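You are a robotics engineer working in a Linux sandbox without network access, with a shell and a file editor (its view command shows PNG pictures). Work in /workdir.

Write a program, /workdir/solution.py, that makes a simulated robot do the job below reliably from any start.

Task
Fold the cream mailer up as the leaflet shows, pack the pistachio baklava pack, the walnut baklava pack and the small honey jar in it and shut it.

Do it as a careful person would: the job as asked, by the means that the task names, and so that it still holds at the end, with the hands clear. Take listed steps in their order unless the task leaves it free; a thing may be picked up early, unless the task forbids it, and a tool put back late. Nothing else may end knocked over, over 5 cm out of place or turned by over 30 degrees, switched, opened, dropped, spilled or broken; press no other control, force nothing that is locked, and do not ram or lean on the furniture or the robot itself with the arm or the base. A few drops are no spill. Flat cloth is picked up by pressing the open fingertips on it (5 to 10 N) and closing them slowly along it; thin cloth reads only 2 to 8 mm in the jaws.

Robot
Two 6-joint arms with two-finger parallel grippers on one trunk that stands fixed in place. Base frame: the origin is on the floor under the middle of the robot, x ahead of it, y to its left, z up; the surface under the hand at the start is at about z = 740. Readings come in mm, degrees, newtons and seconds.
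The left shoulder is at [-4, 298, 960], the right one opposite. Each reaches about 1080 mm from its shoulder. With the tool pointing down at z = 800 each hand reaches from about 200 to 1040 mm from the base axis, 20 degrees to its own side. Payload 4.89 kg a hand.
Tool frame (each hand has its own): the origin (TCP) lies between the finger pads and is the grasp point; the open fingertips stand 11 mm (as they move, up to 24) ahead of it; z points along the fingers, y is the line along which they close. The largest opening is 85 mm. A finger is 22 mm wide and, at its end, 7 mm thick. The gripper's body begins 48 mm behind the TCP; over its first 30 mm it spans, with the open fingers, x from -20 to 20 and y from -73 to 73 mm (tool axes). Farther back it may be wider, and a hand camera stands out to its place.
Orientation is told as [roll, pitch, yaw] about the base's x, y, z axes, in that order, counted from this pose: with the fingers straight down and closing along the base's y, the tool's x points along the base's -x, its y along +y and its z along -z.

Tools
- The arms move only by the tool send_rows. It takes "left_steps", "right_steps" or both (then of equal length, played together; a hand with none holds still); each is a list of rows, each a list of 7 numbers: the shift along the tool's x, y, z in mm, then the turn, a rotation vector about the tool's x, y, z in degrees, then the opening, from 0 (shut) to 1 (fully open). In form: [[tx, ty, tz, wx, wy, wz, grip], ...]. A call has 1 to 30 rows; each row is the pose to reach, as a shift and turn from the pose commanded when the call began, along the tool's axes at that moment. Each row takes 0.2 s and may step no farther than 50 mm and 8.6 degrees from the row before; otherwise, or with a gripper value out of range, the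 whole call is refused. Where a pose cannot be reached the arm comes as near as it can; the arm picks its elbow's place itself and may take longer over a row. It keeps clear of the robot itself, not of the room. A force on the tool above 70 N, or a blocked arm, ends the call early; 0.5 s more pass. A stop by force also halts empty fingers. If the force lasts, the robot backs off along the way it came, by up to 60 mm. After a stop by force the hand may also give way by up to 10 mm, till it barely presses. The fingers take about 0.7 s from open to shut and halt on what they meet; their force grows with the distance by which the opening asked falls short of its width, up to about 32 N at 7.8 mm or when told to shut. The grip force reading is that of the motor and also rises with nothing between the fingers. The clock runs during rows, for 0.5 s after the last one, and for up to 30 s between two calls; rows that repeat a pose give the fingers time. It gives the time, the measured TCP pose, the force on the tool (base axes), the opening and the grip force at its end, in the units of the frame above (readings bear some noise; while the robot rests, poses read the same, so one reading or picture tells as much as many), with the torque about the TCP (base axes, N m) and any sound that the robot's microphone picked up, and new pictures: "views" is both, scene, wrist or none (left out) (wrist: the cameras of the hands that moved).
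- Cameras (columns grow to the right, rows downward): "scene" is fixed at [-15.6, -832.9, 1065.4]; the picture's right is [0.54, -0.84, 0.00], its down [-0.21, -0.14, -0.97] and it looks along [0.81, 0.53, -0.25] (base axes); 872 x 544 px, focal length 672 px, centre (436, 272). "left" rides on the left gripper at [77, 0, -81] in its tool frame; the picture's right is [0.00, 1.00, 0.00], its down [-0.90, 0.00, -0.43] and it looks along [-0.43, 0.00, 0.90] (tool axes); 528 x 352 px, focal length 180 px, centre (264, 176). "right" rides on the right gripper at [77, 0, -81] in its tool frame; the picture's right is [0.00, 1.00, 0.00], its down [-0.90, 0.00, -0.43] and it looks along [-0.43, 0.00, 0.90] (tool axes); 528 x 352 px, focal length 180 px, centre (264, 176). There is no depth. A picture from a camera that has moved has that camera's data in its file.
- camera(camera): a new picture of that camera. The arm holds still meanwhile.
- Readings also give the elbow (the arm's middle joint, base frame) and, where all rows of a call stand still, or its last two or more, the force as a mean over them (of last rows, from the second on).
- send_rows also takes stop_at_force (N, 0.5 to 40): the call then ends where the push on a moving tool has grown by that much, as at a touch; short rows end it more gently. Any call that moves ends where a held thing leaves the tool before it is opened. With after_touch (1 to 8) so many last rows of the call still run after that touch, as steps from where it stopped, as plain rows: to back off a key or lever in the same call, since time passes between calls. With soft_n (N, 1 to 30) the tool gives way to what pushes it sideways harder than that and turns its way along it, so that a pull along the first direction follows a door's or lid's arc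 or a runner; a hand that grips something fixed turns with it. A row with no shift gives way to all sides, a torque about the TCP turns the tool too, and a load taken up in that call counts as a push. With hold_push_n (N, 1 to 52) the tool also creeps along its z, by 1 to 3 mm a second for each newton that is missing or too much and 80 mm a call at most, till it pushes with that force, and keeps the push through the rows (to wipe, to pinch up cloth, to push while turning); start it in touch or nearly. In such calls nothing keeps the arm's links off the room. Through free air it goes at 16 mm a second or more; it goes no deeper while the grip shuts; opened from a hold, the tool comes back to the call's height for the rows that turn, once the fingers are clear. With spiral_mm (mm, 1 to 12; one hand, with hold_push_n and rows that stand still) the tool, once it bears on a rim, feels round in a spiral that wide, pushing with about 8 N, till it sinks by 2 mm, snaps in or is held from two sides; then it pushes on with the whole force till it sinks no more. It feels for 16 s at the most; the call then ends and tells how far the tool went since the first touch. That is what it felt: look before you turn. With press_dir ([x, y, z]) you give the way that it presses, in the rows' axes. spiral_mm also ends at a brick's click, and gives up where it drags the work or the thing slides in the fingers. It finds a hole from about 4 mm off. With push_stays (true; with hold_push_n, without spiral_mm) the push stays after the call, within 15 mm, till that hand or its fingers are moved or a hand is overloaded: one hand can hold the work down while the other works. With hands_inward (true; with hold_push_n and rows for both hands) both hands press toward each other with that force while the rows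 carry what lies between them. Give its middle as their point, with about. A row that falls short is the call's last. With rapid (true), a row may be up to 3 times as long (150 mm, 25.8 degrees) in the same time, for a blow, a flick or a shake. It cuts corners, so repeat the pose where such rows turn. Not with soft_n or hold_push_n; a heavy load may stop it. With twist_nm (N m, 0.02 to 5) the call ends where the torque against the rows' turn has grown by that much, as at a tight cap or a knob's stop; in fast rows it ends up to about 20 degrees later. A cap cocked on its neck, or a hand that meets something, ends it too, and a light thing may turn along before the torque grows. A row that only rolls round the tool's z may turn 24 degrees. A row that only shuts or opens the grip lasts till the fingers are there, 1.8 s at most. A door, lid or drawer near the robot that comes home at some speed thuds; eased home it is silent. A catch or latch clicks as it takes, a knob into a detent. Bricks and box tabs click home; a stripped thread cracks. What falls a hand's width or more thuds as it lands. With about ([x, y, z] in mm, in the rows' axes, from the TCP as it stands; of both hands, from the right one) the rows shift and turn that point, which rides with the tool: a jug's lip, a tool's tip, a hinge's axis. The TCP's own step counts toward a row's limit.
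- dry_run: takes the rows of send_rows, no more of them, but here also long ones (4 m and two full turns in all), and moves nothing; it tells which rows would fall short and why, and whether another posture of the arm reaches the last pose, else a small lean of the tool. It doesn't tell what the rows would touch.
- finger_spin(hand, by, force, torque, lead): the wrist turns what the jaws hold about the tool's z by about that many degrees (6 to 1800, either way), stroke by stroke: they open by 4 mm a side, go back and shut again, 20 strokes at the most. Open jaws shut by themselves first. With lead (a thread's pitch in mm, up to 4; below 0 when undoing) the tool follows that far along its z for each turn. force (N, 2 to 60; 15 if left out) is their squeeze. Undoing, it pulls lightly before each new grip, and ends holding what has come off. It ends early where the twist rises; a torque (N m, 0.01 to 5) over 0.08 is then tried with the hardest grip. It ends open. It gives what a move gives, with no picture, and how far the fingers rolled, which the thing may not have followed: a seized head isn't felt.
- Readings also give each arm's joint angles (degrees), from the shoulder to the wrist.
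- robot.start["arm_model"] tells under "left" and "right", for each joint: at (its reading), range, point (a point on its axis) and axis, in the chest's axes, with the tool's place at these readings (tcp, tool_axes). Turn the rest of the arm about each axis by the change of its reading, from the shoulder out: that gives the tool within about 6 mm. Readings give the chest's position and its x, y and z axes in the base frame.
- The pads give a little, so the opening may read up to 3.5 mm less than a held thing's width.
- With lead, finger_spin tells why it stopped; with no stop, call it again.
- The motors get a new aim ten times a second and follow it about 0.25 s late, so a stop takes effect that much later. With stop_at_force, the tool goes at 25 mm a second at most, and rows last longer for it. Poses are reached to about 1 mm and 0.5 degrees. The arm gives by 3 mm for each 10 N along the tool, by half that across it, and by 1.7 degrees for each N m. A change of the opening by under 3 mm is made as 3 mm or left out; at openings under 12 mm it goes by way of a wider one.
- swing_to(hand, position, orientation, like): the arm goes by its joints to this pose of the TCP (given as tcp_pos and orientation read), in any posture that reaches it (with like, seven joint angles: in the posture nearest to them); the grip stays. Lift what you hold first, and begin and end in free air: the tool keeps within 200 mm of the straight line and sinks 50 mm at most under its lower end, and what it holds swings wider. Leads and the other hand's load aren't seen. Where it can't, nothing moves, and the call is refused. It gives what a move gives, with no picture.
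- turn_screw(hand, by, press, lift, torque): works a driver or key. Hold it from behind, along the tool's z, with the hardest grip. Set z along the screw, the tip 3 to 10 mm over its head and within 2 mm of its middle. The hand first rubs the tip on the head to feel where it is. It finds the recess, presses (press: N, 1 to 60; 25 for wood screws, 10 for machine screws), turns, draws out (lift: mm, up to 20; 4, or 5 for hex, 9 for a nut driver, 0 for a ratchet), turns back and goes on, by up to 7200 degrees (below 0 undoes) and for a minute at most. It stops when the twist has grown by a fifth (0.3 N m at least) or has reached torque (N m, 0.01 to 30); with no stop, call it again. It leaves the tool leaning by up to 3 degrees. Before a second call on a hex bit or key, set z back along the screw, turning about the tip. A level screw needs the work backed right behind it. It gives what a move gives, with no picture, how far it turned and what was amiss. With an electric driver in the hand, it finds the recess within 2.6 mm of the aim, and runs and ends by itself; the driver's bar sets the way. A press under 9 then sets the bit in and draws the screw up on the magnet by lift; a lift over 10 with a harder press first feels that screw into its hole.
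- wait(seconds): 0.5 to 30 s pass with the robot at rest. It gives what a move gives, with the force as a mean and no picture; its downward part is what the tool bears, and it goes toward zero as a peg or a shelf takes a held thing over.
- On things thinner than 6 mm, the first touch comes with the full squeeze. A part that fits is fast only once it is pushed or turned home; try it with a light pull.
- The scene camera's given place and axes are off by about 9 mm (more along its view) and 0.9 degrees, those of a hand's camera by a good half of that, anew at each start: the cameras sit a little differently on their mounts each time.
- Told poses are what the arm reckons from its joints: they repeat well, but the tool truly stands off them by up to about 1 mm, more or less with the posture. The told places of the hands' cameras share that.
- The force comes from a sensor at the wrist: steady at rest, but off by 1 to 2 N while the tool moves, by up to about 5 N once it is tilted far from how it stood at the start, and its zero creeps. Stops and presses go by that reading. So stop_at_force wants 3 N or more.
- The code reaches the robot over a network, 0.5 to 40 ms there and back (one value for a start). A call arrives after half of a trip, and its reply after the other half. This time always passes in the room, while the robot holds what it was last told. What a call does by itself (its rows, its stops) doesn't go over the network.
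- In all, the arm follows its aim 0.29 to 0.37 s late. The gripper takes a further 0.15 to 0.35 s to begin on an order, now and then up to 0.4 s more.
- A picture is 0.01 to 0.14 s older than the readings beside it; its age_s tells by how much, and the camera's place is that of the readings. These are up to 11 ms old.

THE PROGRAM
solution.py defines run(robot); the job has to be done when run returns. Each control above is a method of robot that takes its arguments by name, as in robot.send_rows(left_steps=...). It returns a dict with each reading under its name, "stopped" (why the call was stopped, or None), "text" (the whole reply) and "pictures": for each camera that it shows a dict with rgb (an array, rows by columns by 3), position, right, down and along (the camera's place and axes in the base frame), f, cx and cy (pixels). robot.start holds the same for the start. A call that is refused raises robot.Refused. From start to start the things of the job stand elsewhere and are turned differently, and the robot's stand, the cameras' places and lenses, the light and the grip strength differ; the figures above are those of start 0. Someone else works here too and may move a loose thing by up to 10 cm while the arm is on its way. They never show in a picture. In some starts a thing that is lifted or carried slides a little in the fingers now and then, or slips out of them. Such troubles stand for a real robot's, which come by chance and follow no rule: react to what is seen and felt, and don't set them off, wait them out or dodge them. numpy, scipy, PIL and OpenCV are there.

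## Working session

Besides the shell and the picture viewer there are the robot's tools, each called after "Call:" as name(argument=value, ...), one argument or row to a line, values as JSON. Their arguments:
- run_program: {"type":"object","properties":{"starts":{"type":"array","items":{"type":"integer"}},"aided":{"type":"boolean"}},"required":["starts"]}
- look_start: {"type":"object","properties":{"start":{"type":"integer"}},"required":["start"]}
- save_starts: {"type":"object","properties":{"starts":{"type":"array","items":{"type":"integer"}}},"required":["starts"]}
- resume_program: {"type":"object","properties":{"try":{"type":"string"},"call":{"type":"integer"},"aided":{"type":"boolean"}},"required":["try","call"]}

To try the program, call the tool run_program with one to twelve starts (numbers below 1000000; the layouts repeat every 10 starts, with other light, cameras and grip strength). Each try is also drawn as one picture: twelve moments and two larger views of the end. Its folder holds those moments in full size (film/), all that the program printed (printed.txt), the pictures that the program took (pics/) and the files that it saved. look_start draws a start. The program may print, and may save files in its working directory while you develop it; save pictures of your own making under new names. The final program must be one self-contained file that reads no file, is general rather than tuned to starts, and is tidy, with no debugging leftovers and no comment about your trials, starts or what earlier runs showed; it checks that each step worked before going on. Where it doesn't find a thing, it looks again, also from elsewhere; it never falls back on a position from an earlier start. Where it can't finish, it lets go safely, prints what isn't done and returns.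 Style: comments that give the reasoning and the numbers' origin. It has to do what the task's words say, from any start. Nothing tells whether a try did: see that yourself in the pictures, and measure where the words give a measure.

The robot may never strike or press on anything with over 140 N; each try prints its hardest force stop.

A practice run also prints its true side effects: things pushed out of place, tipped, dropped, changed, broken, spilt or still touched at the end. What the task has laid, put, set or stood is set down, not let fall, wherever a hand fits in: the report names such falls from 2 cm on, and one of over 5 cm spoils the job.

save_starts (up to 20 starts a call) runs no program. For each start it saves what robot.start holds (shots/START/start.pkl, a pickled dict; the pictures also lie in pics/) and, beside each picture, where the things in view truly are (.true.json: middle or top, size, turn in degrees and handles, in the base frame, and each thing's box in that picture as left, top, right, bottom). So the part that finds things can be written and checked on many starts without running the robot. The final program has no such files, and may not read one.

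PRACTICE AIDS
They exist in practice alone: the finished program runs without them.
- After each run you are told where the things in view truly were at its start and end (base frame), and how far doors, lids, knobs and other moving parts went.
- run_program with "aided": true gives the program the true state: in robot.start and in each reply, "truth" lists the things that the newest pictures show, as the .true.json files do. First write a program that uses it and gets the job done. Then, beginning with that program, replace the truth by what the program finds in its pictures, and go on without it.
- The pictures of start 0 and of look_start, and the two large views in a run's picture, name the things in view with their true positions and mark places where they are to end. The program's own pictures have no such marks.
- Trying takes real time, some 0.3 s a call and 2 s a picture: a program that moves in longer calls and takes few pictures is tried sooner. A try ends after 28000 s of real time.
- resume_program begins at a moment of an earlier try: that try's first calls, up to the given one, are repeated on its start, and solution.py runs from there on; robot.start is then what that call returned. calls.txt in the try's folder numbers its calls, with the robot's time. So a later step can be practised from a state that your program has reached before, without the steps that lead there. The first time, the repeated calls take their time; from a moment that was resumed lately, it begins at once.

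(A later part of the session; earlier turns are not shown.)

```bash
cd /workdir && sed -n 1,420p solution.py
```

```text
"""Fold the cream mailer, pack two baklava packs and a honey jar in it, and shut it.

1. Survey: find the flat blank, true the hand cameras up on its known outline, and find the
   table's edge and the three things.
2. Choose where both arms reach the work, and move those things that would be in the way.
3. Slide the blank's front over the table's edge, where a finger gets under the card. Then follow
   the leaflet while one hand holds the floor down: back and front wall, ears, side walls.
4. Pack the things in the order given, looking at each just before it is gripped.
5. Bend the wings and the tuck in and press the lid home.

Every step is checked, by fitting a model of the creased card to a picture or by the fingers'
opening and the tabs' clicks, and is done again if it has failed. Units are mm, degrees and N.
"""
import re
from collections import namedtuple
from functools import partial
from itertools import product

import cv2
import numpy as np
from scipy.optimize import least_squares
from scipy.spatial import cKDTree
from scipy.spatial.transform import Rotation

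# ---------------------------------------------------------------- geometry (mm, degrees)

X, Y, Z = np.eye(3)
TABLE = 740.0
HANDS = ('left', 'right')
OTHER = {'left': 'right', 'right': 'left'}
HAND_OF = {-1: 'left', 1: 'right'}      # each hand works on its own side of the box
TOOL_DOWN = np.diag([-1.0, 1.0, -1.0])  # tool axes at orientation [0, 0, 0]


class Trouble(Exception):
    """A step cannot be finished."""


def first(items):
    return items[0]


def last(items):
    return items[-1]


def norm(v):
    return float(np.linalg.norm(v))


def apart(a, b):
    """Shift and turn from one pose (x, y, yaw) on the table to another."""
    return np.r_[b[:2] - a[:2], wrap(b[2] - a[2])]


def unit(v):
    return np.asarray(v, float) / norm(v)


def wrap(angle, period=360):
    return (angle + period / 2) % period - period / 2


def turn(axis, angle):
    return cv2.Rodrigues(unit(axis) * np.radians(angle))[0]


def turn_vector(R):
    return Rotation.from_matrix(R).as_rotvec(degrees=True)


def axes_from(along, camera):
    """Tool axes with the fingers pointing `along` and the camera's side toward `camera`."""
    z = unit(along)
    x = unit(np.asarray(camera, float) - z * (z @ camera))
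    return np.column_stack([x, np.cross(z, x), z])


def leaning(direction, angle):
    """Finger direction that is `angle` off straight down, toward a level direction."""
    a = np.radians(angle)
    return unit([direction[0], direction[1], 0]) * np.sin(a) - Z * np.cos(a)


def on_table(pose, points):
    """Base-frame place of points given relative to a pose (x, y, yaw) on the table."""
    return np.asarray(points, float) @ turn(Z, pose[2]).T + [pose[0], pose[1], TABLE]


def relative(pose, points):
    return (np.asarray(points, float) - [pose[0], pose[1], TABLE]) @ turn(Z, pose[2])


def swung(pose, pivot, angle):
    """A pose on the table, turned about an upright line through `pivot`."""
    return np.r_[(pivot + turn(Z, angle) @ (on_table(pose, np.zeros(3)) - pivot))[:2], pose[2] + angle]


def along_outline(corners, spacing):
    """Points along a closed counter-clockwise outline, and their outward normals."""
    points, normals = [], []
    for a, b in zip(corners, np.roll(corners, -1, axis=0)):
        n = max(1, round(norm(b - a) / spacing))
        d = unit(b - a)
        points += [a + (b - a) * (i + 0.5) / n for i in range(n)]
        normals += [(d[1], -d[0])] * n
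    return np.array(points), np.array(normals)


def depth_in(corners, points):
    """How far plane points lie inside a convex counter-clockwise outline (below 0: outside)."""
    sides = np.roll(corners, -1, axis=0) - corners
    inward = sides[:, ::-1] * [-1, 1] / np.linalg.norm(sides, axis=1, keepdims=True)
    return (points[..., :2] @ inward.T - (corners * inward).sum(1)).min(-1)


# ---------------------------------------------------------------- the arms
# Lengths from the arm model: upper arm 425, forearm 392, then offsets of 134 and 100,
# and 242 from the last wrist joint to the TCP.

SHOULDER = {'left': np.array([60.0, 420, 960]), 'right': np.array([60.0, -420, 960])}
WRIST_SIDE = {'left': -134.0, 'right': 134.0}
FULL_STRETCH = 425.0 + 392.0
ARM_RADIUS = 60.0       # with the joints' caps


def wrist_link(hand, tcp, along):
    """Direction of the 100 mm wrist link, and the forearm's end as seen from the shoulder."""
    wrist = tcp - 242 * along - SHOULDER[hand]
    side = WRIST_SIDE[hand]
    swing = np.arctan2(wrist[1], wrist[0]) - np.arcsin(side / max(140, norm(wrist[:2])))
    across = np.array([-np.sin(swing), np.cos(swing), 0])
    link = unit(np.cross(along, across))
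    return link, wrist - side * across - 100 * link


def stretch(hand, tcp, R):
    return norm(wrist_link(hand, tcp, R[:, 2])[1])


def spare_reach(hand, tcp, R):
    """How far the arm is from fully stretched, its wrist from the column under the shoulder, and
    (fourfold) the hand from the forearm.

    The limits are those of the robot's dry_run: the wrist meets that column within 175 mm, a little
    sooner lower down, and a sharply bent hand meets the forearm some 60 mm from its middle line.
    """
    link, end = wrist_link(hand, tcp, R[:, 2])
    spare = min(FULL_STRETCH - 3 - norm(end), norm([*end[:2], max(end[2], 0)]) - 175 + 0.1 * min(end[2], 0))
    if (SHOULDER[hand] + end - tcp) @ R[:, 2] > -170:
        spare = min(spare, 4 * (distance_to_hand(arm_points(hand, tcp, R)[9:13], tcp, R, 85) - 60))
    return spare


def arm_points(hand, tcp, R):
    """Points on the middle line of the wrist's links and the forearm, with the elbow up."""
    link, end = wrist_link(hand, tcp, R[:, 2])
    span = min(norm(end), FULL_STRETCH)
    toward = (425 ** 2 - 392 ** 2 + span ** 2) / (2 * span)
    up = unit(Z - unit(end) * unit(end)[2])
    elbow = unit(end) * toward + up * np.sqrt(max(425 ** 2 - toward ** 2, 0))
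    wrist = tcp - 242 * R[:, 2]
    joints = [wrist - 15 * R[:, 2], wrist - 100 * link, SHOULDER[hand] + end, SHOULDER[hand] + elbow]
    return np.vstack([np.linspace(a, b, n) for a, b, n in zip(joints, joints[1:], (4, 5, 12))])


def spin_of(hand, tcp, R):
    """Angle of the last joint: 0 with the camera toward the arm, stops at 175 either way."""
    back = -wrist_link(hand, tcp, R[:, 2])[0]
    return np.degrees(np.arctan2(np.cross(back, R[:, 0]) @ R[:, 2], back @ R[:, 0]))


def with_spin(hand, tcp, along, spin):
    return axes_from(along, turn(along, spin) @ -wrist_link(hand, tcp, along)[0])


def tip_ahead(gap):
    """Fingertips ahead of the TCP: 11 when open, 24 when shut, on links 57.5 long."""
    return np.sqrt(57.5 ** 2 - (gap / 2 - 5.5) ** 2) - 33.1


CAMERA_MOUNT = np.array([77.0, 0, -81])
BOX_CORNERS = np.array([(x, y, z) for x in (-1, 1) for y in (-1, 1) for z in (-1, 1)], float)


def gripper_parts(gap):
    """The hand as boxes (middle, axes, half sizes) in the tool frame, from its silhouette."""
    def block(x0, x1, half_y, z0, z1):
        return (np.array([x0 + x1, 0, z0 + z1]) / 2, np.eye(3),
                np.array([(x1 - x0) / 2, half_y, (z1 - z0) / 2]))

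    def bar(a, b, half_x, half_y):
        a, b = np.r_[0, a], np.r_[0, b]
        return (a + b) / 2, axes_from(b - a, X), np.array([half_x, half_y, norm(b - a) / 2])

    parts = []
    y, tip = gap / 2, tip_ahead(gap)
    knuckle_y, knuckle_z = 57 + 5.5 * np.sqrt(gap / 85), -65 - 24.5 * gap / 85
    for s in (1, -1):
        parts += [bar((s * (y + 4), tip), (s * (y + 4), tip - 38), 11, 4),              # pad
                  bar((s * (y + 10), tip - 6), (s * (y + 10), tip - 45), 9, 3.5),        # its back
                  bar((s * (y + 3), tip - 43), (s * (y + 30), tip - 53), 13, 6.5),       # links
                  bar((s * (y + 25.5), tip - 51), (s * (knuckle_y + 2), knuckle_z - 4), 13, 6),
                  bar((s * (y + 7.5), tip - 41), (s * 13, -80), 18.5, 6),
                  bar((s * (knuckle_y + 4), knuckle_z), (s * 30, -84), 13, 8)]
    tilted = turn(Y, -25)
    return parts + [block(-14, 14, 25, -65, -48), block(-15, 15, 42, -100, -62),        # palm
                    block(-36, 36, 36, -250, -100), block(-53, -29, 15, -121, -79),     # wrist, plug
                    (np.array([52.0, 0, -112]), tilted, np.array([22.0, 8, 6])),        # camera's arm
                    (np.array([80.0, 0, -96]), tilted, np.array([14.0, 15, 14]))]       # camera


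# ---------------------------------------------------------------- the mailer
# Box frame: origin on the table under the middle of the floor, x to the right, y toward the
# lid. Panels are given as they lie in the flat blank, measured in pictures from above.

CARD = 3.0
WALL_Y, LID_Y, TUCK_Y = 56.5, 117.5, 226.8      # creases across the blank
EAR_X, WING_X = 89.7, 81.2                      # creases along it
OUTER_X, TOP_X, INNER_X = 93.3, 154.2, 161.1


def convex(points):
    return cv2.convexHull(np.array(points, np.float32))[:, 0].astype(float)


def build_panels():
    """name: (parent, point on the crease, crease axis, outline); parents come first."""
    def both(half):
        return [(s * x, y) for x, y in half for s in (1, -1)]

    def panel(parent, crease, away, outline):
        return parent, np.array([*crease, CARD / 2]), np.cross(away, Z), convex(outline)

    panels = {
        'floor': panel(None, (0, 0), X, both([(OUTER_X, -WALL_Y), (OUTER_X, WALL_Y)])),
        'front': panel('floor', (0, -WALL_Y), -Y, both([(EAR_X, -WALL_Y), (EAR_X, -LID_Y)])),
        'back': panel('floor', (0, WALL_Y), Y, both([(EAR_X, WALL_Y), (EAR_X, LID_Y)])),
        'lid': panel('back', (0, LID_Y), Y, both([(WING_X, LID_Y), (WING_X, TUCK_Y)])),
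        'tuck': panel('lid', (0, TUCK_Y), Y, both([(77.5, TUCK_Y), (77.3, 264), (72, 277), (59, 282)])),
    }
    ear = [(EAR_X, 60), (142, 60), (142, 100), (117, 114), (EAR_X, 115.5)]
    wing = [(WING_X, 119.5), (101, 126.5), (113, 137), (124.5, 151), (133.8, 168),
            (133.8, 202.5), (WING_X, 221)]
    for s in (1, -1):
        def side(parent, x, outline):
            return panel(parent, (s * x, 0), s * X, [(s * a, b) for a, b in outline])

        def strip(x0, half0, x1, half1):
            return [(x0, -half0), (x0, half0), (x1, -half1), (x1, half1)]

        panels['front ear', s] = side('front', EAR_X, [(x, -y) for x, y in ear])
        panels['back ear', s] = side('back', EAR_X, ear)
        panels['wing', s] = side('lid', WING_X, wing)
        panels['outer', s] = side('floor', OUTER_X, strip(OUTER_X, 58, TOP_X, 58))
        panels['top', s] = side(('outer', s), TOP_X, strip(TOP_X, 54, INNER_X, 54))
        panels['inner', s] = side(('top', s), INNER_X, strip(INNER_X, 53.8, 220, 51))
    return panels


PANELS = build_panels()


def placed(angles):
    """For each panel the turn and shift that carry it from the flat blank to its folded place."""
    frames = {None: (np.eye(3), np.zeros(3))}
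    for name, (parent, crease, axis, _) in PANELS.items():
        R, t = frames[parent]
        fold = turn(axis, angles.get(name, 0.0))
        frames[name] = R @ fold, t + R @ (crease - fold @ crease)
    return frames


def flat_outline(spacing):
    """Points and outward normals on the rim of the flat blank, away from cuts between panels."""
    rim = [along_outline(p[3], spacing) for p in PANELS.values()]
    points, normals = (np.vstack(part) for part in zip(*rim))
    free = np.all([depth_in(p[3], points + 6 * normals) < -1 for p in PANELS.values()], axis=0)
    free &= np.hypot(points[:, 0], points[:, 1] + LID_Y) > 14      # the thumb notch
    free &= (abs(points[:, 0]) < 219) | (abs(abs(points[:, 1]) - 30) > 13)      # the tabs
    n = free.sum()
    return np.c_[points[free], np.full(n, CARD)], np.c_[normals[free], np.zeros(n)]


RIM, RIM_NORMALS = flat_outline(5)


def fingertip_on(point, push, R, gap=0.0):
    """TCP at which the leading corner of the fingertips touches `point`, pushing along `push`."""
    # An edge or face that lies within 6 degrees of the card bears along its whole width.
    lead = np.clip(R.T @ push / 0.1, -1, 1)
    return point - R @ [11 * lead[0], (gap / 2 + 7.5) * lead[1], tip_ahead(gap)]


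def between(keys, at):
    """Row of a table of keys (first column ascending) at `at`; the last six columns are the
    finger and camera directions, which come back as tool axes."""
    keys = np.array(keys, float)
    i = min(max(np.searchsorted(keys[:, 0], at) - 1, 0), len(keys) - 2)
    share = np.clip((at - keys[i, 0]) / (keys[i + 1, 0] - keys[i, 0]), 0, 1)
    a, b = (axes_from(k[-6:-3], k[-3:]) for k in keys[i:i + 2])
    R = a @ cv2.Rodrigues(np.radians(turn_vector(a.T @ b)) * share)[0]
    return (keys[i] + (keys[i + 1] - keys[i]) * share)[1:-6], R


def mirrored(side, tcp, R):
    """A right-hand pose in the box frame, carried over to the given side."""
    flip = np.array([side, 1, 1])
    return tcp * flip, axes_from(R[:, 2] * flip, R[:, 0] * flip)


# ---------------------------------------------------------------- pictures

class View:
    """A picture, with its camera moved by `fix` (3 shifts, 3 turns, in the camera's axes).

    `hands` holds each hand's (TCP, axes, opening), so that what they hide is known.
    """

    def __init__(self, camera, picture, hands, fix=np.zeros(6)):
        self.picture = dict(picture)
        if camera in hands:     # tied to the TCP reading, so that eye and hand share their error
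            self.picture['position'] = hands[camera][0] + hands[camera][1] @ CAMERA_MOUNT
        self.rgb = np.asarray(picture['rgb'], np.float32)
        self.light = cv2.GaussianBlur(self.rgb[..., 0], (0, 0), 0.6)   # cream is brightest in red
        self.fields = {}        # line fields, by their blur
        self.focus = picture['f']
        self.centre = np.array([picture['cx'], picture['cy']]) - 0.5
        self.correct(fix)
        hidden = np.zeros(self.light.shape, np.uint8)
        for hand, (tcp, R, gap) in hands.items():
            for middle, axes, half in gripper_parts(gap):
                corners = tcp + (middle + (BOX_CORNERS * half) @ axes.T) @ R.T
                if ((corners - self.eye) @ self.axes[2]).min() > 5:
                    pixels = self.project(corners).clip(-9999, 9999).astype(np.int32)
                    cv2.fillConvexPoly(hidden, cv2.convexHull(pixels), 1)
        hidden[[0, -1]] = hidden[:, [0, -1]] = 1
        self.room = cv2.distanceTransform(1 - hidden, cv2.DIST_L2, 3)

    def correct(self, fix):
        told = np.array([self.picture[k] for k in ('right', 'down', 'along')], float)
        self.eye = np.asarray(self.picture['position'], float) + fix[:3] @ told
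        self.axes = cv2.Rodrigues(np.radians(fix[3:]))[0].T @ told

    def project(self, points):
        q = (points - self.eye) @ self.axes.T
        return q[..., :2] / np.maximum(q[..., 2:], 1.0) * self.focus + self.centre

    def ground(self, pixels, height):
        """Where the rays through pixels meet the level `height` over the table."""
        flat = (np.asarray(pixels, float) - self.centre) / self.focus
        rays = flat @ self.axes[:2] + self.axes[2]
        return self.eye + rays * (TABLE + height - self.eye[2]) / np.minimum(rays[..., 2:], -1e-3)

    def shows(self, pixels, margin=7):
        """Which pixels lie `margin` inside the picture and as far from any hand."""
        rows, columns = self.room.shape
        at = np.round(np.clip(pixels, 0, [columns - 1, rows - 1])).astype(int)
        return self.room[at[..., 1], at[..., 0]] > margin

    def sample(self, image, pixels):
        at = np.clip(pixels, -9, 9999).astype(np.float32)
        return cv2.remap(image, at, None, cv2.INTER_LINEAR, borderMode=cv2.BORDER_REPLICATE)

    def line_field(self, blur):
        """Per pixel the doubled direction of the colour's slope, of length 0 (even) to 1 (sharp line)."""
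        if blur not in self.fields:
            light = cv2.GaussianBlur(self.rgb, (0, 0), 0.8)
            bright = cv2.blur(cv2.dilate(light, np.ones((7, 7), np.uint8)), (3, 3)) + 20
            down, right = np.gradient(light, axis=(0, 1)) / bright
            slope = np.sqrt((right ** 2 + down ** 2).mean(2)) + 1e-6
            field = np.dstack([(right ** 2 - down ** 2).mean(2), (2 * right * down).mean(2)])
            field *= ((self.room > 2) / (slope * (slope + 0.03)))[..., None]      # 3 % a pixel counts half
            self.fields[blur] = cv2.GaussianBlur(field.astype(np.float32), (0, 0), blur)
        return self.fields[blur]

    def response(self, pixels, across, blur):
        """How well there is a line with the normal `across` at each pixel (rows by columns of them)."""
        field, x, y = self.sample(self.line_field(blur), pixels), across[..., 0], across[..., 1]
        return field[..., 0] * (x ** 2 - y ** 2) + field[..., 1] * 2 * x * y

    def edges(self, points, normals, reach):
        """For rim points, the steepest drop of light within `reach` pixels along the normal.

        Gives the pixels of the drops, the picture's normals there and which were found.
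        """
        pixels = self.project(points)
        tangent = self.project(points + np.cross(Z, normals)) - pixels
        across = tangent[:, ::-1] * [1, -1] / (np.linalg.norm(tangent, axis=1, keepdims=True) + 1e-9)
        across *= np.sign(((self.project(points + normals) - pixels) * across).sum(1))[:, None]
        steps = np.arange(-reach - 1, reach + 1.01, 0.25)
        light = self.sample(self.light, pixels[:, None] + across[:, None] * steps[:, None])
        drop = light[:, :-6] - light[:, 6:]
        best = drop.argmax(1)
        each = np.arange(len(best))
        found = (best > 0) & (best < drop.shape[1] - 1) & self.shows(pixels)
        found &= drop[each, best] > 0.08 * light[each, best] + 3
        best = best.clip(1, drop.shape[1] - 2)
        a, b, c = (drop[each, best + k] for k in (-1, 0, 1))
        offset = steps[best + 3] + 0.125 * (a - c) / np.minimum(a - 2 * b + c, -1e-6)
        return pixels + across * offset.clip(-reach, reach)[:, None], across, found


def robust_step(misfit, x, scale, prior):
    """One Gauss-Newton step on misfit(x) in pixels; misfits beyond `scale` count less and less."""
    def stacked(v):
        return np.concatenate([misfit(v), prior(v)])

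    now = stacked(x)
    slope = np.array([(stacked(x + e * 1e-3) - now) / 1e-3 for e in np.eye(len(x))]).T
    weight = np.ones(len(now))
    n = len(now) - len(prior(x))
    weight[:n] = 1 / np.sqrt(1 + (now[:n] / scale) ** 2)
    return x - np.linalg.lstsq(slope * weight[:, None], now * weight, rcond=None)[0]


CELL = 6.0      # mm a cell in the maps from above


def slope_map(view):
```

Call:
run_program(
  starts=[40,41,42,43,44],
  aided=false,
)

```text
start 40: the program ran to its end; ended at 765 s after 298 calls; force stops 0; side effects: none; picture: runs/066_start40/film.png
truly, at the start (base frame, mm): cream mailer middle [703.0, -388.0, 741.0], turned -131.0 degrees; pistachio baklava pack middle [865.0, -105.0, 754.0], turned -60.0 degrees; cream mailer inside top [706.0, -390.0, 743.0], turned -131.0 degrees; walnut baklava pack middle [1039.0, -184.0, 754.0], turned -22.0 degrees; small honey jar middle [434.0, -520.0, 756.0], turned 113.0 degrees; cream mailer right front ear middle [563.0, -419.0, 741.0], turned to -0.0 degrees (shut 90.0, open 0.0); cream mailer right inner wall middle [579.0, -533.0, 741.0], turned to 0.0 degrees (shut 90.0, open 0.0); cream mailer right wall top middle [600.0, -508.0, 741.0], turned to 0.0 degrees (shut 90.0, open 0.0); cream mailer right outer wall middle [623.0, -482.0, 741.0], turned to -0.0 degrees (shut 90.0, open 0.0); cream mailer front wall middle [638.0, -331.0, 741.0], turned to 0.0 degrees (shut 90.0, open 0.0); cream mailer right back ear middle [693.0, -531.0, 741.0], turned to 0.0 degrees (shut 90.0, open 0.0); cream mailer left front ear middle [713.0, -245.0, 741.0], turned to -0.0 degrees (shut 90.0, open 0.0); cream mailer back wall middle [769.0, -445.0, 741.0], turned to -0.0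 degrees (shut 90.0, open 0.0); cream mailer right lid wing middle [767.0, -580.0, 741.0], turned to 0.0 degrees (shut 90.0, open 0.0)
truly, at the end (base frame, mm): cream mailer middle [719.0, -301.0, 741.0], turned -105.0 degrees; pistachio baklava pack middle [731.0, -256.0, 757.0], turned -14.0 degrees; cream mailer inside top [723.0, -303.0, 743.0], turned -105.0 degrees; walnut baklava pack middle [722.0, -300.0, 757.0], turned -13.0 degrees; small honey jar middle [700.0, -348.0, 759.0], turned -54.0 degrees; cream mailer right wall top middle [696.0, -389.0, 802.0], turned to 92.3 degrees (shut 90.0, open 0.0); cream mailer front wall middle [664.0, -287.0, 772.0], turned to 89.5 degrees (shut 90.0, open 0.0); cream mailer tuck flap middle [667.0, -288.0, 771.0], turned to 88.1 degrees (shut 90.0, open 0.0); cream mailer lid middle [719.0, -302.0, 800.0], turned to 91.5 degrees (shut 90.0, open 0.0); cream mailer right lid wing middle [698.0, -381.0, 778.0], turned to 89.0 degrees (shut 90.0, open 0.0); cream mailer right outer wall middle [695.0, -392.0, 772.0], turned to 89.6 degrees (shut 90.0, open 0.0); cream mailer right inner wall middle [697.0, -385.0, 772.0], turned to 87.0 degrees (shut 90.0, open 0.0); cream mailer left wall top middle [742.0, -214.0, 802.0], turned to 92.9 degrees (shut 90.0, open 0.0); cream mailer left lid wing middle [741.0, -222.0, 778.0], turned to 89.0 degrees (shut 90.0, open 0.0); cream mailer left inner wall middle [741.0, -218.0, 772.0], turned to 86.4 degrees (shut 90.0, open 0.0); cream mailer back wall middle [773.0, -316.0, 772.0], turned to 90.9 degrees (shut 90.0, open 0.0)
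truly, parts that move: cream mailer right front ear turns from 90 (shut) to 0 (open) degrees: -0 at the start, -49.9 to 162.3 on the way, 89.5 at the end; cream mailer right inner wall turns from 90 (shut) to 0 (open) degrees: 0 at the start, 0 to 110.7 on the way, 87 at the end; cream mailer right wall top turns from 90 (shut) to 0 (open) degrees: 0 at the start, 0 to 98.4 on the way, 92.3 at the end; cream mailer right outer wall turns from 90 (shut) to 0 (open) degrees: -0 at the start, -0 to 90.4 on the way, 89.6 at the end; cream mailer front wall turns from 90 (shut) to 0 (open) degrees: 0 at the start, 0 to 152.4 on the way, 89.5 at the end; cream mailer right back ear turns from 90 (shut) to 0 (open) degrees: 0 at the start, -49.8 to 161.4 on the way, 89.5 at the end; cream mailer left front ear turns from 90 (shut) to 0 (open) degrees: -0 at the start, -49.9 to 162.7 on the way, 89.5 at the end; cream mailer back wall turns from 90 (shut) to 0 (open) degrees: -0 at the start, -1.4 to 152.4 on the way, 90.9 at the end
Done: the mailer is folded, packed and shut.

start 41: the program ran to its end; ended at 770 s after 294 calls; force stops 0; side effects: none; picture: runs/066_start41/film.png
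truly, at the start (base frame, mm): cream mailer middle [747.0, -359.0, 741.0], turned -119.0 degrees; pistachio baklava pack middle [940.0, -162.0, 754.0], turned 164.0 degrees; cream mailer inside top [750.0, -361.0, 743.0], turned -119.0 degrees; walnut baklava pack middle [988.0, -287.0, 754.0], turned -177.0 degrees; small honey jar middle [407.0, -549.0, 756.0], turned 0.0 degrees; cream mailer right front ear middle [616.0, -418.0, 741.0], turned to -0.0 degrees (shut 90.0, open 0.0); cream mailer right inner wall middle [654.0, -526.0, 741.0], turned to 0.0 degrees (shut 90.0, open 0.0); cream mailer right wall top middle [670.0, -497.0, 741.0], turned to 0.0 degrees (shut 90.0, open 0.0); cream mailer right outer wall middle [687.0, -468.0, 741.0], turned to -0.0 degrees (shut 90.0, open 0.0); cream mailer left front ear middle [728.0, -217.0, 741.0], turned to -0.0 degrees (shut 90.0, open 0.0); cream mailer front wall middle [671.0, -317.0, 741.0], turned to 0.0 degrees (shut 90.0, open 0.0)
truly, at the end (base frame, mm): cream mailer middle [707.0, -313.0, 741.0], turned -107.0 degrees; pistachio baklava pack middle [721.0, -265.0, 757.0], turned 163.0 degrees; cream mailer inside top [711.0, -314.0, 743.0], turned -107.0 degrees; walnut baklava pack middle [705.0, -306.0, 757.0], turned 163.0 degrees; small honey jar middle [682.0, -356.0, 759.0], turned 103.0 degrees; cream mailer right wall top middle [680.0, -399.0, 802.0], turned to 92.3 degrees (shut 90.0, open 0.0); cream mailer front wall middle [653.0, -296.0, 772.0], turned to 89.5 degrees (shut 90.0, open 0.0); cream mailer tuck flap middle [656.0, -297.0, 771.0], turned to 88.1 degrees (shut 90.0, open 0.0); cream mailer right lid wing middle [684.0, -392.0, 778.0], turned to 89.0 degrees (shut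 90.0, open 0.0); cream mailer lid middle [708.0, -313.0, 800.0], turned to 91.5 degrees (shut 90.0, open 0.0); cream mailer right outer wall middle [679.0, -402.0, 772.0], turned to 89.6 degrees (shut 90.0, open 0.0); cream mailer right inner wall middle [682.0, -395.0, 772.0], turned to 87.1 degrees (shut 90.0, open 0.0); cream mailer left wall top middle [734.0, -227.0, 802.0], turned to 92.8 degrees (shut 90.0, open 0.0); cream mailer left lid wing middle [733.0, -234.0, 778.0], turned to 89.0 degrees (shut 90.0, open 0.0); cream mailer left inner wall middle [733.0, -230.0, 772.0], turned to 86.5 degrees (shut 90.0, open 0.0); cream mailer back wall middle [761.0, -329.0, 772.0], turned to 90.9 degrees (shut 90.0, open 0.0)
truly, parts that move: cream mailer right front ear turns from 90 (shut) to 0 (open) degrees: -0 at the start, -49.4 to 162 on the way, 89.5 at the end; cream mailer right inner wall turns from 90 (shut) to 0 (open) degrees: 0 at the start, -0.1 to 109 on the way, 87.1 at the end; cream mailer right wall top turns from 90 (shut) to 0 (open) degrees: 0 at the start, 0 to 98.5 on the way, 92.3 at the end; cream mailer right outer wall turns from 90 (shut) to 0 (open) degrees: -0 at the start, -0 to 90.4 on the way, 89.6 at the end; cream mailer left front ear turns from 90 (shut) to 0 (open) degrees: -0 at the start, -49.4 to 162.9 on the way, 89.5 at the end; cream mailer front wall turns from 90 (shut) to 0 (open) degrees: 0 at the start, 0 to 152.2 on the way, 89.5 at the end; cream mailer right back ear turns from 90 (shut) to 0 (open) degrees: 0 at the start, -41.1 to 161 on the way, 89.5 at the end; cream mailer back wall turns from 90 (shut) to 0 (open) degrees: -0 at the start, -1.6 to 150.1 on the way, 90.9 at the end
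Done: the mailer is folded, packed and shut.

start 42: the program ran to its end; ended at 528 s after 202 calls; force stops 0; side effects: none; picture: runs/066_start42/film.png
truly, at the start (base frame, mm): cream mailer middle [796.0, 337.0, 741.0], turned -107.0 degrees; pistachio baklava pack middle [742.0, 548.0, 754.0], turned -100.0 degrees; cream mailer inside top [799.0, 336.0, 743.0], turned -107.0 degrees; walnut baklava pack middle [858.0, 596.0, 754.0], turned 177.0 degrees; small honey jar middle [963.0, -67.0, 756.0], turned 180.0 degrees; cream mailer front wall middle [713.0, 363.0, 741.0], turned to 0.0 degrees (shut 90.0, open 0.0); cream mailer right inner wall middle [738.0, 155.0, 741.0], turned to 0.0 degrees (shut 90.0, open 0.0); cream mailer left front ear middle [748.0, 472.0, 741.0], turned to -0.0 degrees (shut 90.0, open 0.0); cream mailer right front ear middle [680.0, 253.0, 741.0], turned to -0.0 degrees (shut 90.0, open 0.0); cream mailer right wall top middle [748.0, 186.0, 741.0], turned to 0.0 degrees (shut 90.0, open 0.0); cream mailer right outer wall middle [759.0, 219.0, 741.0], turned to -0.0 degrees (shut 90.0, open 0.0)
truly, at the end (base frame, mm): cream mailer middle [691.0, 132.0, 741.0], turned -92.0 degrees; pistachio baklava pack middle [750.0, 695.0, 754.0], turned -158.0 degrees; cream mailer inside top [695.0, 132.0, 743.0], turned -92.0 degrees; walnut baklava pack middle [858.0, 596.0, 754.0], turned 177.0 degrees; small honey jar middle [838.0, -167.0, 756.0], turned 172.0 degrees; cream mailer tuck flap middle [754.0, 129.0, 939.0], turned to -0.0 degrees (shut 90.0, open 0.0); cream mailer left wall top middle [694.0, 222.0, 802.0], turned to 93.6 degrees (shut 90.0, open 0.0); cream mailer front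 wall middle [634.0, 134.0, 772.0], turned to 89.6 degrees (shut 90.0, open 0.0); cream mailer left lid wing middle [755.0, 234.0, 858.0], turned to 0.0 degrees (shut 90.0, open 0.0); cream mailer left outer wall middle [694.0, 225.0, 772.0], turned to 89.6 degrees (shut 90.0, open 0.0); cream mailer left inner wall middle [694.0, 218.0, 772.0], turned to 85.7 degrees (shut 90.0, open 0.0); cream mailer lid middle [751.0, 130.0, 857.0], turned to -0.4 degrees (shut 90.0, open 0.0); cream mailer left back ear middle [726.0, 221.0, 771.0], turned to 89.5 degrees (shut 90.0, open 0.0); cream mailer right front ear middle [655.0, 43.0, 771.0], turned to 89.4 degrees (shut 90.0, open 0.0); cream mailer right inner wall middle [686.0, 17.0, 802.0], turned to 64.7 degrees (shut 90.0, open 0.0); cream mailer right lid wing middle [744.0, 26.0, 858.0], turned to 9.2 degrees (shut 90.0, open 0.0)
truly, parts that move: cream mailer front wall turns from 90 (shut) to 0 (open) degrees: 0 at the start, 0 to 150.1 on the way, 89.6 at the end; cream mailer right inner wall turns from 90 (shut) to 0 (open) degrees: 0 at the start, 0 to 109.6 on the way, 64.7 at the end; cream mailer left front ear turns from 90 (shut) to 0 (open) degrees: -0 at the start, -41.1 to 165.2 on the way, 89.5 at the end; cream mailer right front ear turns from 90 (shut) to 0 (open) degrees: -0 at the start, -41.1 to 163 on the way, 89.4 at the end; cream mailer right wall top turns from 90 (shut) to 0 (open) degrees: 0 at the start, 0 to 88.9 on the way, 45.6 at the end; cream mailer right outer wall turns from 90 (shut) to 0 (open) degrees: -0 at the start, -0 to 90.4 on the way, 39.8 at the end; cream mailer right back ear turns from 90 (shut) to 0 (open) degrees: 0 at the start, -13 to 158.6 on the way, 83.3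 at the end; cream mailer back wall turns from 90 (shut) to 0 (open) degrees: -0 at the start, -1.3 to 141.2 on the way, 88.2 at the end
Not done: packing the pistachio baklava pack, packing the walnut baklava pack, packing the small honey jar, shutting the lid; the box is not where it can be packed.

start 43: the program ran to its end; ended at 784 s after 297 calls; force stops 0; side effects: none; picture: runs/066_start43/film.png
truly, at the start (base frame, mm): cream mailer middle [660.0, -375.0, 741.0], turned -128.0 degrees; pistachio baklava pack middle [987.0, -53.0, 754.0], turned 8.0 degrees; cream mailer inside top [663.0, -377.0, 743.0], turned -128.0 degrees; walnut baklava pack middle [1085.0, -209.0, 754.0], turned 170.0 degrees; small honey jar middle [465.0, -541.0, 756.0], turned -106.0 degrees; cream mailer right inner wall middle [543.0, -527.0, 741.0], turned to 0.0 degrees (shut 90.0, open 0.0); cream mailer right wall top middle [564.0, -500.0, 741.0], turned to 0.0 degrees (shut 90.0, open 0.0); cream mailer right outer wall middle [584.0, -473.0, 741.0], turned to -0.0 degrees (shut 90.0, open 0.0); cream mailer right back ear middle [658.0, -518.0, 741.0], turned to 0.0 degrees (shut 90.0, open 0.0); cream mailer right front ear middle [522.0, -414.0, 741.0], turned to -0.0 degrees (shut 90.0, open 0.0); cream mailer right lid wing middle [733.0, -563.0, 741.0], turned to 0.0 degrees (shut 90.0, open 0.0); cream mailer back wall middle [729.0, -428.0, 741.0], turned to -0.0 degrees (shut 90.0, open 0.0); cream mailer front wall middle [591.0, -322.0, 741.0], turned to 0.0 degrees (shut 90.0, open 0.0); cream mailer lid middle [797.0, -480.0, 741.0], turned to -0.0 degrees (shut 90.0, open 0.0); cream mailer left front ear middle [662.0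, -232.0, 741.0], turned to -0.0 degrees (shut 90.0, open 0.0); cream mailer tuck flap middle [861.0, -530.0, 741.0], turned to -0.0 degrees (shut 90.0, open 0.0)
truly, at the end (base frame, mm): cream mailer middle [712.0, -308.0, 741.0], turned -107.0 degrees; pistachio baklava pack middle [724.0, -263.0, 757.0], turned -17.0 degrees; cream mailer inside top [716.0, -309.0, 743.0], turned -107.0 degrees; walnut baklava pack middle [713.0, -306.0, 757.0], turned 163.0 degrees; small honey jar middle [687.0, -349.0, 759.0], turned -1.0 degrees; cream mailer right wall top middle [686.0, -394.0, 802.0], turned to 91.9 degrees (shut 90.0, open 0.0); cream mailer front wall middle [658.0, -291.0, 772.0], turned to 89.5 degrees (shut 90.0, open 0.0); cream mailer tuck flap middle [661.0, -292.0, 771.0], turned to 88.1 degrees (shut 90.0, open 0.0); cream mailer right lid wing middle [689.0, -387.0, 778.0], turned to 89.0 degrees (shut 90.0, open 0.0); cream mailer lid middle [713.0, -308.0, 800.0], turned to 91.5 degrees (shut 90.0, open 0.0); cream mailer right outer wall middle [685.0, -397.0, 772.0], turned to 89.6 degrees (shut 90.0, open 0.0); cream mailer right inner wall middle [687.0, -390.0, 772.0], turned to 87.5 degrees (shut 90.0, open 0.0); cream mailer left wall top middle [739.0, -222.0, 802.0], turned to 93.0 degrees (shut 90.0, open 0.0); cream mailer left lid wing middle [737.0, -229.0, 778.0], turned to 89.0 degrees (shut 90.0, open 0.0); cream mailer left inner wall middle [738.0, -225.0, 772.0], turned to 86.4 degrees (shut 90.0, open 0.0); cream mailer back wall middle [766.0, -324.0, 772.0], turned to 90.9 degrees (shut 90.0, open 0.0)
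truly, parts that move: cream mailer right inner wall turns from 90 (shut) to 0 (open) degrees: 0 at the start, -0.1 to 109.8 on the way, 87.5 at the end; cream mailer right wall top turns from 90 (shut) to 0 (open) degrees: 0 at the start, -0.1 to 98.7 on the way, 91.9 at the end; cream mailer right outer wall turns from 90 (shut) to 0 (open) degrees: -0 at the start, -0 to 90.4 on the way, 89.6 at the end; cream mailer right back ear turns from 90 (shut) to 0 (open) degrees: 0 at the start, -27.9 to 158.1 on the way, 89.5 at the end; cream mailer right front ear turns from 90 (shut) to 0 (open) degrees: -0 at the start, -42.7 to 165.1 on the way, 89.5 at the end; cream mailer right lid wing turns from 90 (shut) to 0 (open) degrees: 0 at the start, 0 to 92.9 on the way, 89 at the end; cream mailer back wall turns from 90 (shut) to 0 (open) degrees: -0 at the start, -1.5 to 146.8 on the way, 90.9 at the end; cream mailer front wall turns from 90 (shut) to 0 (open) degrees: 0 at the start, 0 to 150.4 on the way, 89.5 at the end
Done: the mailer is folded, packed and shut.

start 44: the program ran to its end; ended at 825 s after 329 calls; force stops 0; side effects: none; picture: runs/066_start44/film.png
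truly, at the start (base frame, mm): cream mailer middle [747.0, -294.0, 741.0], turned -159.0 degrees; pistachio baklava pack middle [946.0, -121.0, 754.0], turned 64.0 degrees; cream mailer inside top [748.0, -298.0, 743.0], turned -159.0 degrees; walnut baklava pack middle [1064.0, -195.0, 754.0], turned 4.0 degrees; small honey jar middle [574.0, -590.0, 756.0], turned 45.0 degrees; cream mailer right inner wall middle [568.0, -363.0, 741.0], turned to 0.0 degrees (shut 90.0, open 0.0); cream mailer right wall top middle [599.0, -351.0, 741.0], turned to 0.0 degrees (shut 90.0, open 0.0); cream mailer right outer wall middle [631.0, -339.0, 741.0], turned to -0.0 degrees (shut 90.0, open 0.0); cream mailer right back ear middle [670.0, -415.0, 741.0], turned to 0.0 degrees (shut 90.0, open 0.0); cream mailer right lid wing middle [711.0, -493.0, 741.0], turned to 0.0 degrees (shut 90.0, open 0.0); cream mailer right front ear middle [609.0, -255.0, 741.0], turned to -0.0 degrees (shut 90.0, open 0.0); cream mailer back wall middle [778.0, -376.0, 741.0], turned to -0.0 degrees (shut 90.0, open 0.0); cream mailer front wall middle [716.0, -213.0, 741.0], turned to 0.0 degrees (shut 90.0, open 0.0); cream mailer lid middle [808.0, -455.0, 741.0], turned to -0.0 degrees (shut 90.0, open 0.0)
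truly, at the end (base frame, mm): cream mailer middle [703.0, -316.0, 741.0], turned -106.0 degrees; pistachio baklava pack middle [717.0, -267.0, 757.0], turned -17.0 degrees; cream mailer inside top [707.0, -317.0, 743.0], turned -106.0 degrees; walnut baklava pack middle [702.0, -309.0, 757.0], turned -17.0 degrees; small honey jar middle [682.0, -358.0, 759.0], turned 151.0 degrees; cream mailer right wall top middle [678.0, -403.0, 802.0], turned to 91.2 degrees (shut 90.0, open 0.0); cream mailer front wall middle [649.0, -300.0, 772.0], turned to 89.5 degrees (shut 90.0, open 0.0); cream mailer tuck flap middle [652.0, -301.0, 771.0], turned to 88.1 degrees (shut 90.0, open 0.0); cream mailer right lid wing middle [681.0, -395.0, 778.0], turned to 89.0 degrees (shut 90.0, open 0.0); cream mailer lid middle [704.0, -316.0, 800.0], turned to 91.5 degrees (shut 90.0, open 0.0); cream mailer right outer wall middle [677.0, -406.0, 772.0], turned to 89.6 degrees (shut 90.0, open 0.0); cream mailer right inner wall middle [679.0, -399.0, 772.0], turned to 88.1 degrees (shut 90.0, open 0.0); cream mailer left wall top middle [728.0, -229.0, 802.0], turned to 93.0 degrees (shut 90.0, open 0.0); cream mailer left lid wing middle [727.0, -237.0, 778.0], turned to 89.0 degrees (shut 90.0, open 0.0); cream mailer left inner wall middle [727.0, -233.0, 772.0], turned to 86.3 degrees (shut 90.0, open 0.0); cream mailer back wall middle [757.0, -332.0, 772.0], turned to 90.9 degrees (shut 90.0, open 0.0)
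truly, parts that move: cream mailer right inner wall turns from 90 (shut) to 0 (open) degrees: 0 at the start, -0.1 to 109.2 on the way, 88.1 at the end; cream mailer right wall top turns from 90 (shut) to 0 (open) degrees: 0 at the start, 0 to 98.5 on the way, 91.2 at the end; cream mailer right outer wall turns from 90 (shut) to 0 (open) degrees: -0 at the start, -0 to 90.4 on the way, 89.6 at the end; cream mailer right back ear turns from 90 (shut) to 0 (open) degrees: 0 at the start, -49.1 to 160 on the way, 89.5 at the end; cream mailer right lid wing turns from 90 (shut) to 0 (open) degrees: 0 at the start, 0 to 93.6 on the way, 89 at the end; cream mailer right front ear turns from 90 (shut) to 0 (open) degrees: -0 at the start, -42 to 164.2 on the way, 89.5 at the end; cream mailer back wall turns from 90 (shut) to 0 (open) degrees: -0 at the start, -1.6 to 152.2 on the way, 90.9 at the end; cream mailer front wall turns from 90 (shut) to 0 (open) degrees: 0 at the start, 0 to 150.3 on the way, 89.5 at the end
Done: the mailer is folded, packed and shut.
```

```bash
cd /workdir && ls runs/066_start42 runs/066_start42/pics | head -120; tail -62 runs/066_start42/calls.txt | cut -c1-220
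```

```text
runs/066_start42:
calls.txt
film
film.png
pics
printed.txt
solution.py

runs/066_start42/pics:
000_left.json
000_left.png
000_right.json
000_right.png
000_scene.json
000_scene.png
004_right.json
004_right.png
006_right.json
006_right.png
009_right.json
009_right.png
013_left.json
013_left.png
015_left.json
015_left.png
018_left.json
018_left.png
022_left.json
022_left.png
035_left.json
035_left.png
039_left.json
039_left.png
052_left.json
052_left.png
061_left.json
061_left.png
064_left.json
064_left.png
066_left.json
066_left.png
068_left.json
068_left.png
072_left.json
072_left.png
092_right.json
092_right.png
099_left.json
099_left.png
102_left.json
102_left.png
104_left.json
104_left.png
106_left.json
106_left.png
110_left.json
110_left.png
116_left.json
116_left.png
127_left.json
127_left.png
134_left.json
134_left.png
141_left.json
141_left.png
148_left.json
148_left.png
155_right.json
155_right.png
162_right.json
162_right.png
169_right.json
169_right.png
181_right.json
181_right.png
192_right.json
192_right.png
198_left.json
198_left.png
204_left.json
204_left.png
216_left.json
216_left.png
224_right.json
224_right.png
232_right.json
232_right.png
239_right.json
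239_right.png
141 366.9 s send_rows
142 368.4 s send_rows
143 369.9 s send_rows
144 372.1 s send_rows
145 372.1 s camera
146 378.0 s send_rows
147 387.5 s send_rows
148 393.3 s send_rows
149 395.4 s send_rows
150 396.8 s send_rows
151 399.0 s send_rows
152 401.9 s send_rows
153 403.2 s send_rows
154 405.3 s send_rows
155 405.3 s camera
156 410.2 s send_rows
157 413.0 s send_rows
158 418.8 s send_rows
159 420.7 s send_rows
160 420.8 s camera
161 425.3 s send_rows
162 426.6 s send_rows
163 432.1 s send_rows
164 434.1 s send_rows
165 436.3 s send_rows
166 436.3 s camera
167 441.9 s send_rows
168 451.3 s send_rows
169 457.8 s send_rows
170 459.8 s send_rows
171 461.1 s send_rows
172 463.4 s send_rows
173 466.2 s send_rows
174 467.5 s send_rows
175 469.6 s send_rows
176 469.6 s camera
177 473.9 s send_rows
178 476.0 s send_rows
179 478.8 s send_rows
180 481.5 s send_rows
181 482.7 s send_rows
182 484.6 s send_rows
183 486.7 s send_rows
184 486.8 s camera
185 491.6 s send_rows
186 493.8 s send_rows
187 496.5 s send_rows
188 497.8 s send_rows
189 499.6 s send_rows
190 501.7 s send_rows
191 501.8 s camera
192 506.1 s send_rows
193 508.2 s send_rows
194 511.0 s send_rows
195 512.2 s send_rows
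196 514.1 s send_rows
197 516.2 s send_rows
198 516.2 s camera
199 520.7 s send_rows
200 522.0 s send_rows
201 525.9 s send_rows
202 527.9 s send_rows
```

View /workdir/runs/066_start42/film.png

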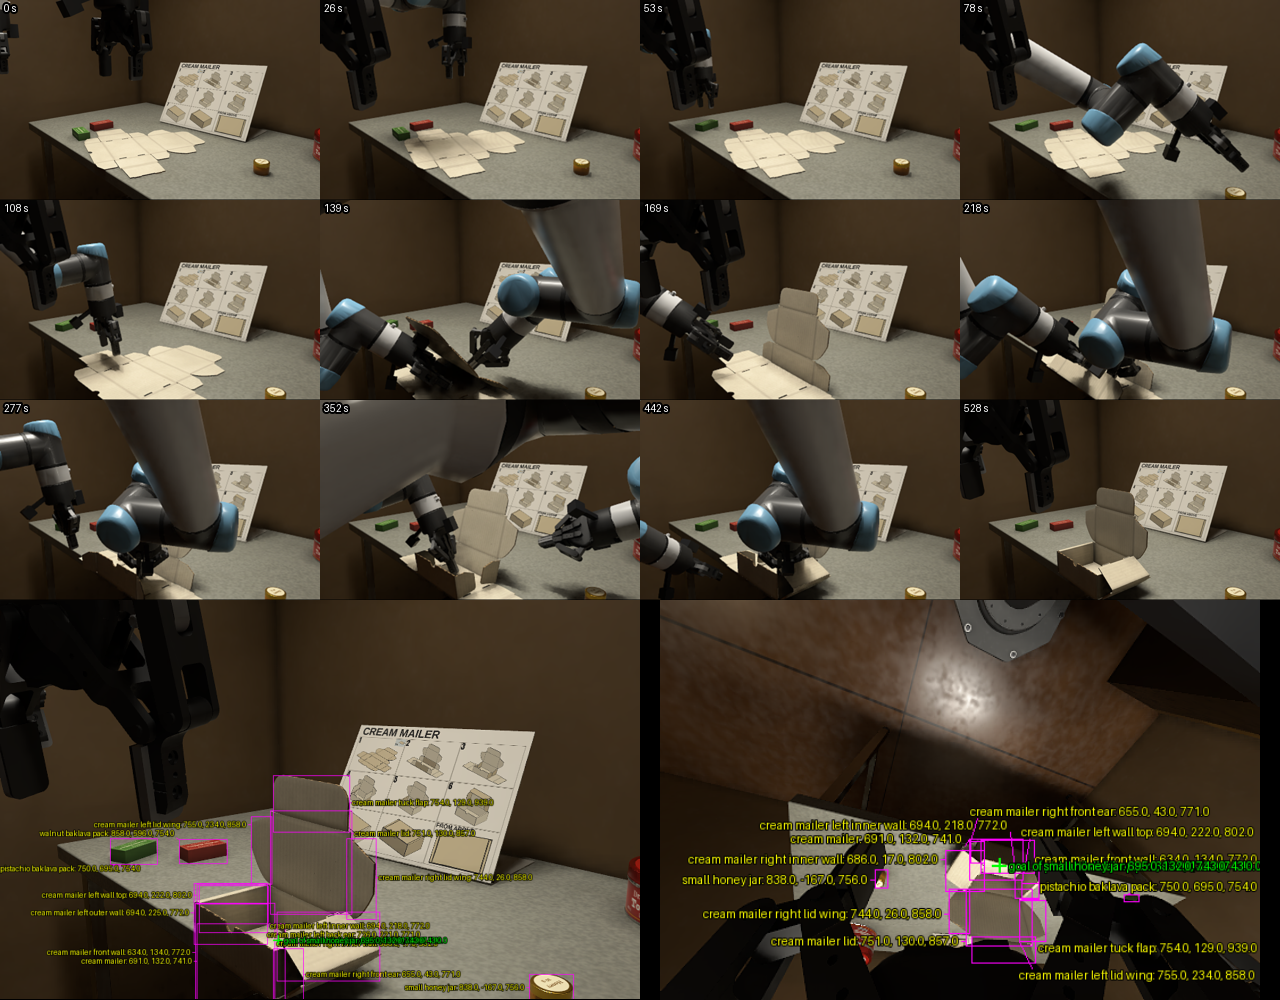

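```bash
cd /workdir && cat dev/sheet.py; grep -n camera runs/066_start42/calls.txt | tail -16; ls runs/066_start42/film; python3 - <<'EOF'
from PIL import Image
fs=['148_left','155_right','162_right','169_right','181_right','192_right','198_left','204_left','216_left']
ims=[Image.open(f'/workdir/runs/066_start42/pics/{f}.png').convert('RGB') for f in fs]
W,H=ims[0].size; S=Image.new('RGB',(W*3,H*3))
for i,m in enumerate(ims): S.paste(m,(i%3*W,i//3*H))
S.save('/tmp/s42.png')
EOF
```

```text
"""sheet.py run pattern first last step x0 y0 x1 y1 cols zoom"""
import sys,glob
from PIL import Image,ImageDraw
a=sys.argv; F=sorted(glob.glob(f'/workdir/runs/{a[1]}/pics/*{a[2]}.png'))[int(a[3]):(int(a[4]) or None):int(a[5])]
b=tuple(map(int,a[6:10])); c=int(a[10]); z=float(a[11]); w,h=int((b[2]-b[0])*z),int((b[3]-b[1])*z)
W=Image.new('RGB',(w*c,h*-(-len(F)//c)))
for i,f in enumerate(F):
    im=Image.open(f).crop(b).resize((w,h),Image.LANCZOS); ImageDraw.Draw(im).text((2,2),f.split('/')[-1][:3],fill='yellow'); W.paste(im,(i%c*w,i//c*h))
W.save('/workdir/view/a.png'); print(W.size)
90:90 205.4 s camera
99:99 239.4 s camera
105:105 254.9 s camera
111:111 272.3 s camera
117:117 289.8 s camera
123:123 307.7 s camera
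129:129 326.1 s camera
135:135 344.0 s camera
145:145 372.1 s camera
155:155 405.3 s camera
160:160 420.8 s camera
166:166 436.3 s camera
176:176 469.6 s camera
184:184 486.8 s camera
191:191 501.8 s camera
198:198 516.2 s camera
00_0s.png
01_26s.png
02_53s.png
03_78s.png
04_108s.png
05_139s.png
06_169s.png
07_218s.png
08_277s.png
09_352s.png
10_442s.png
11_528s.png
```

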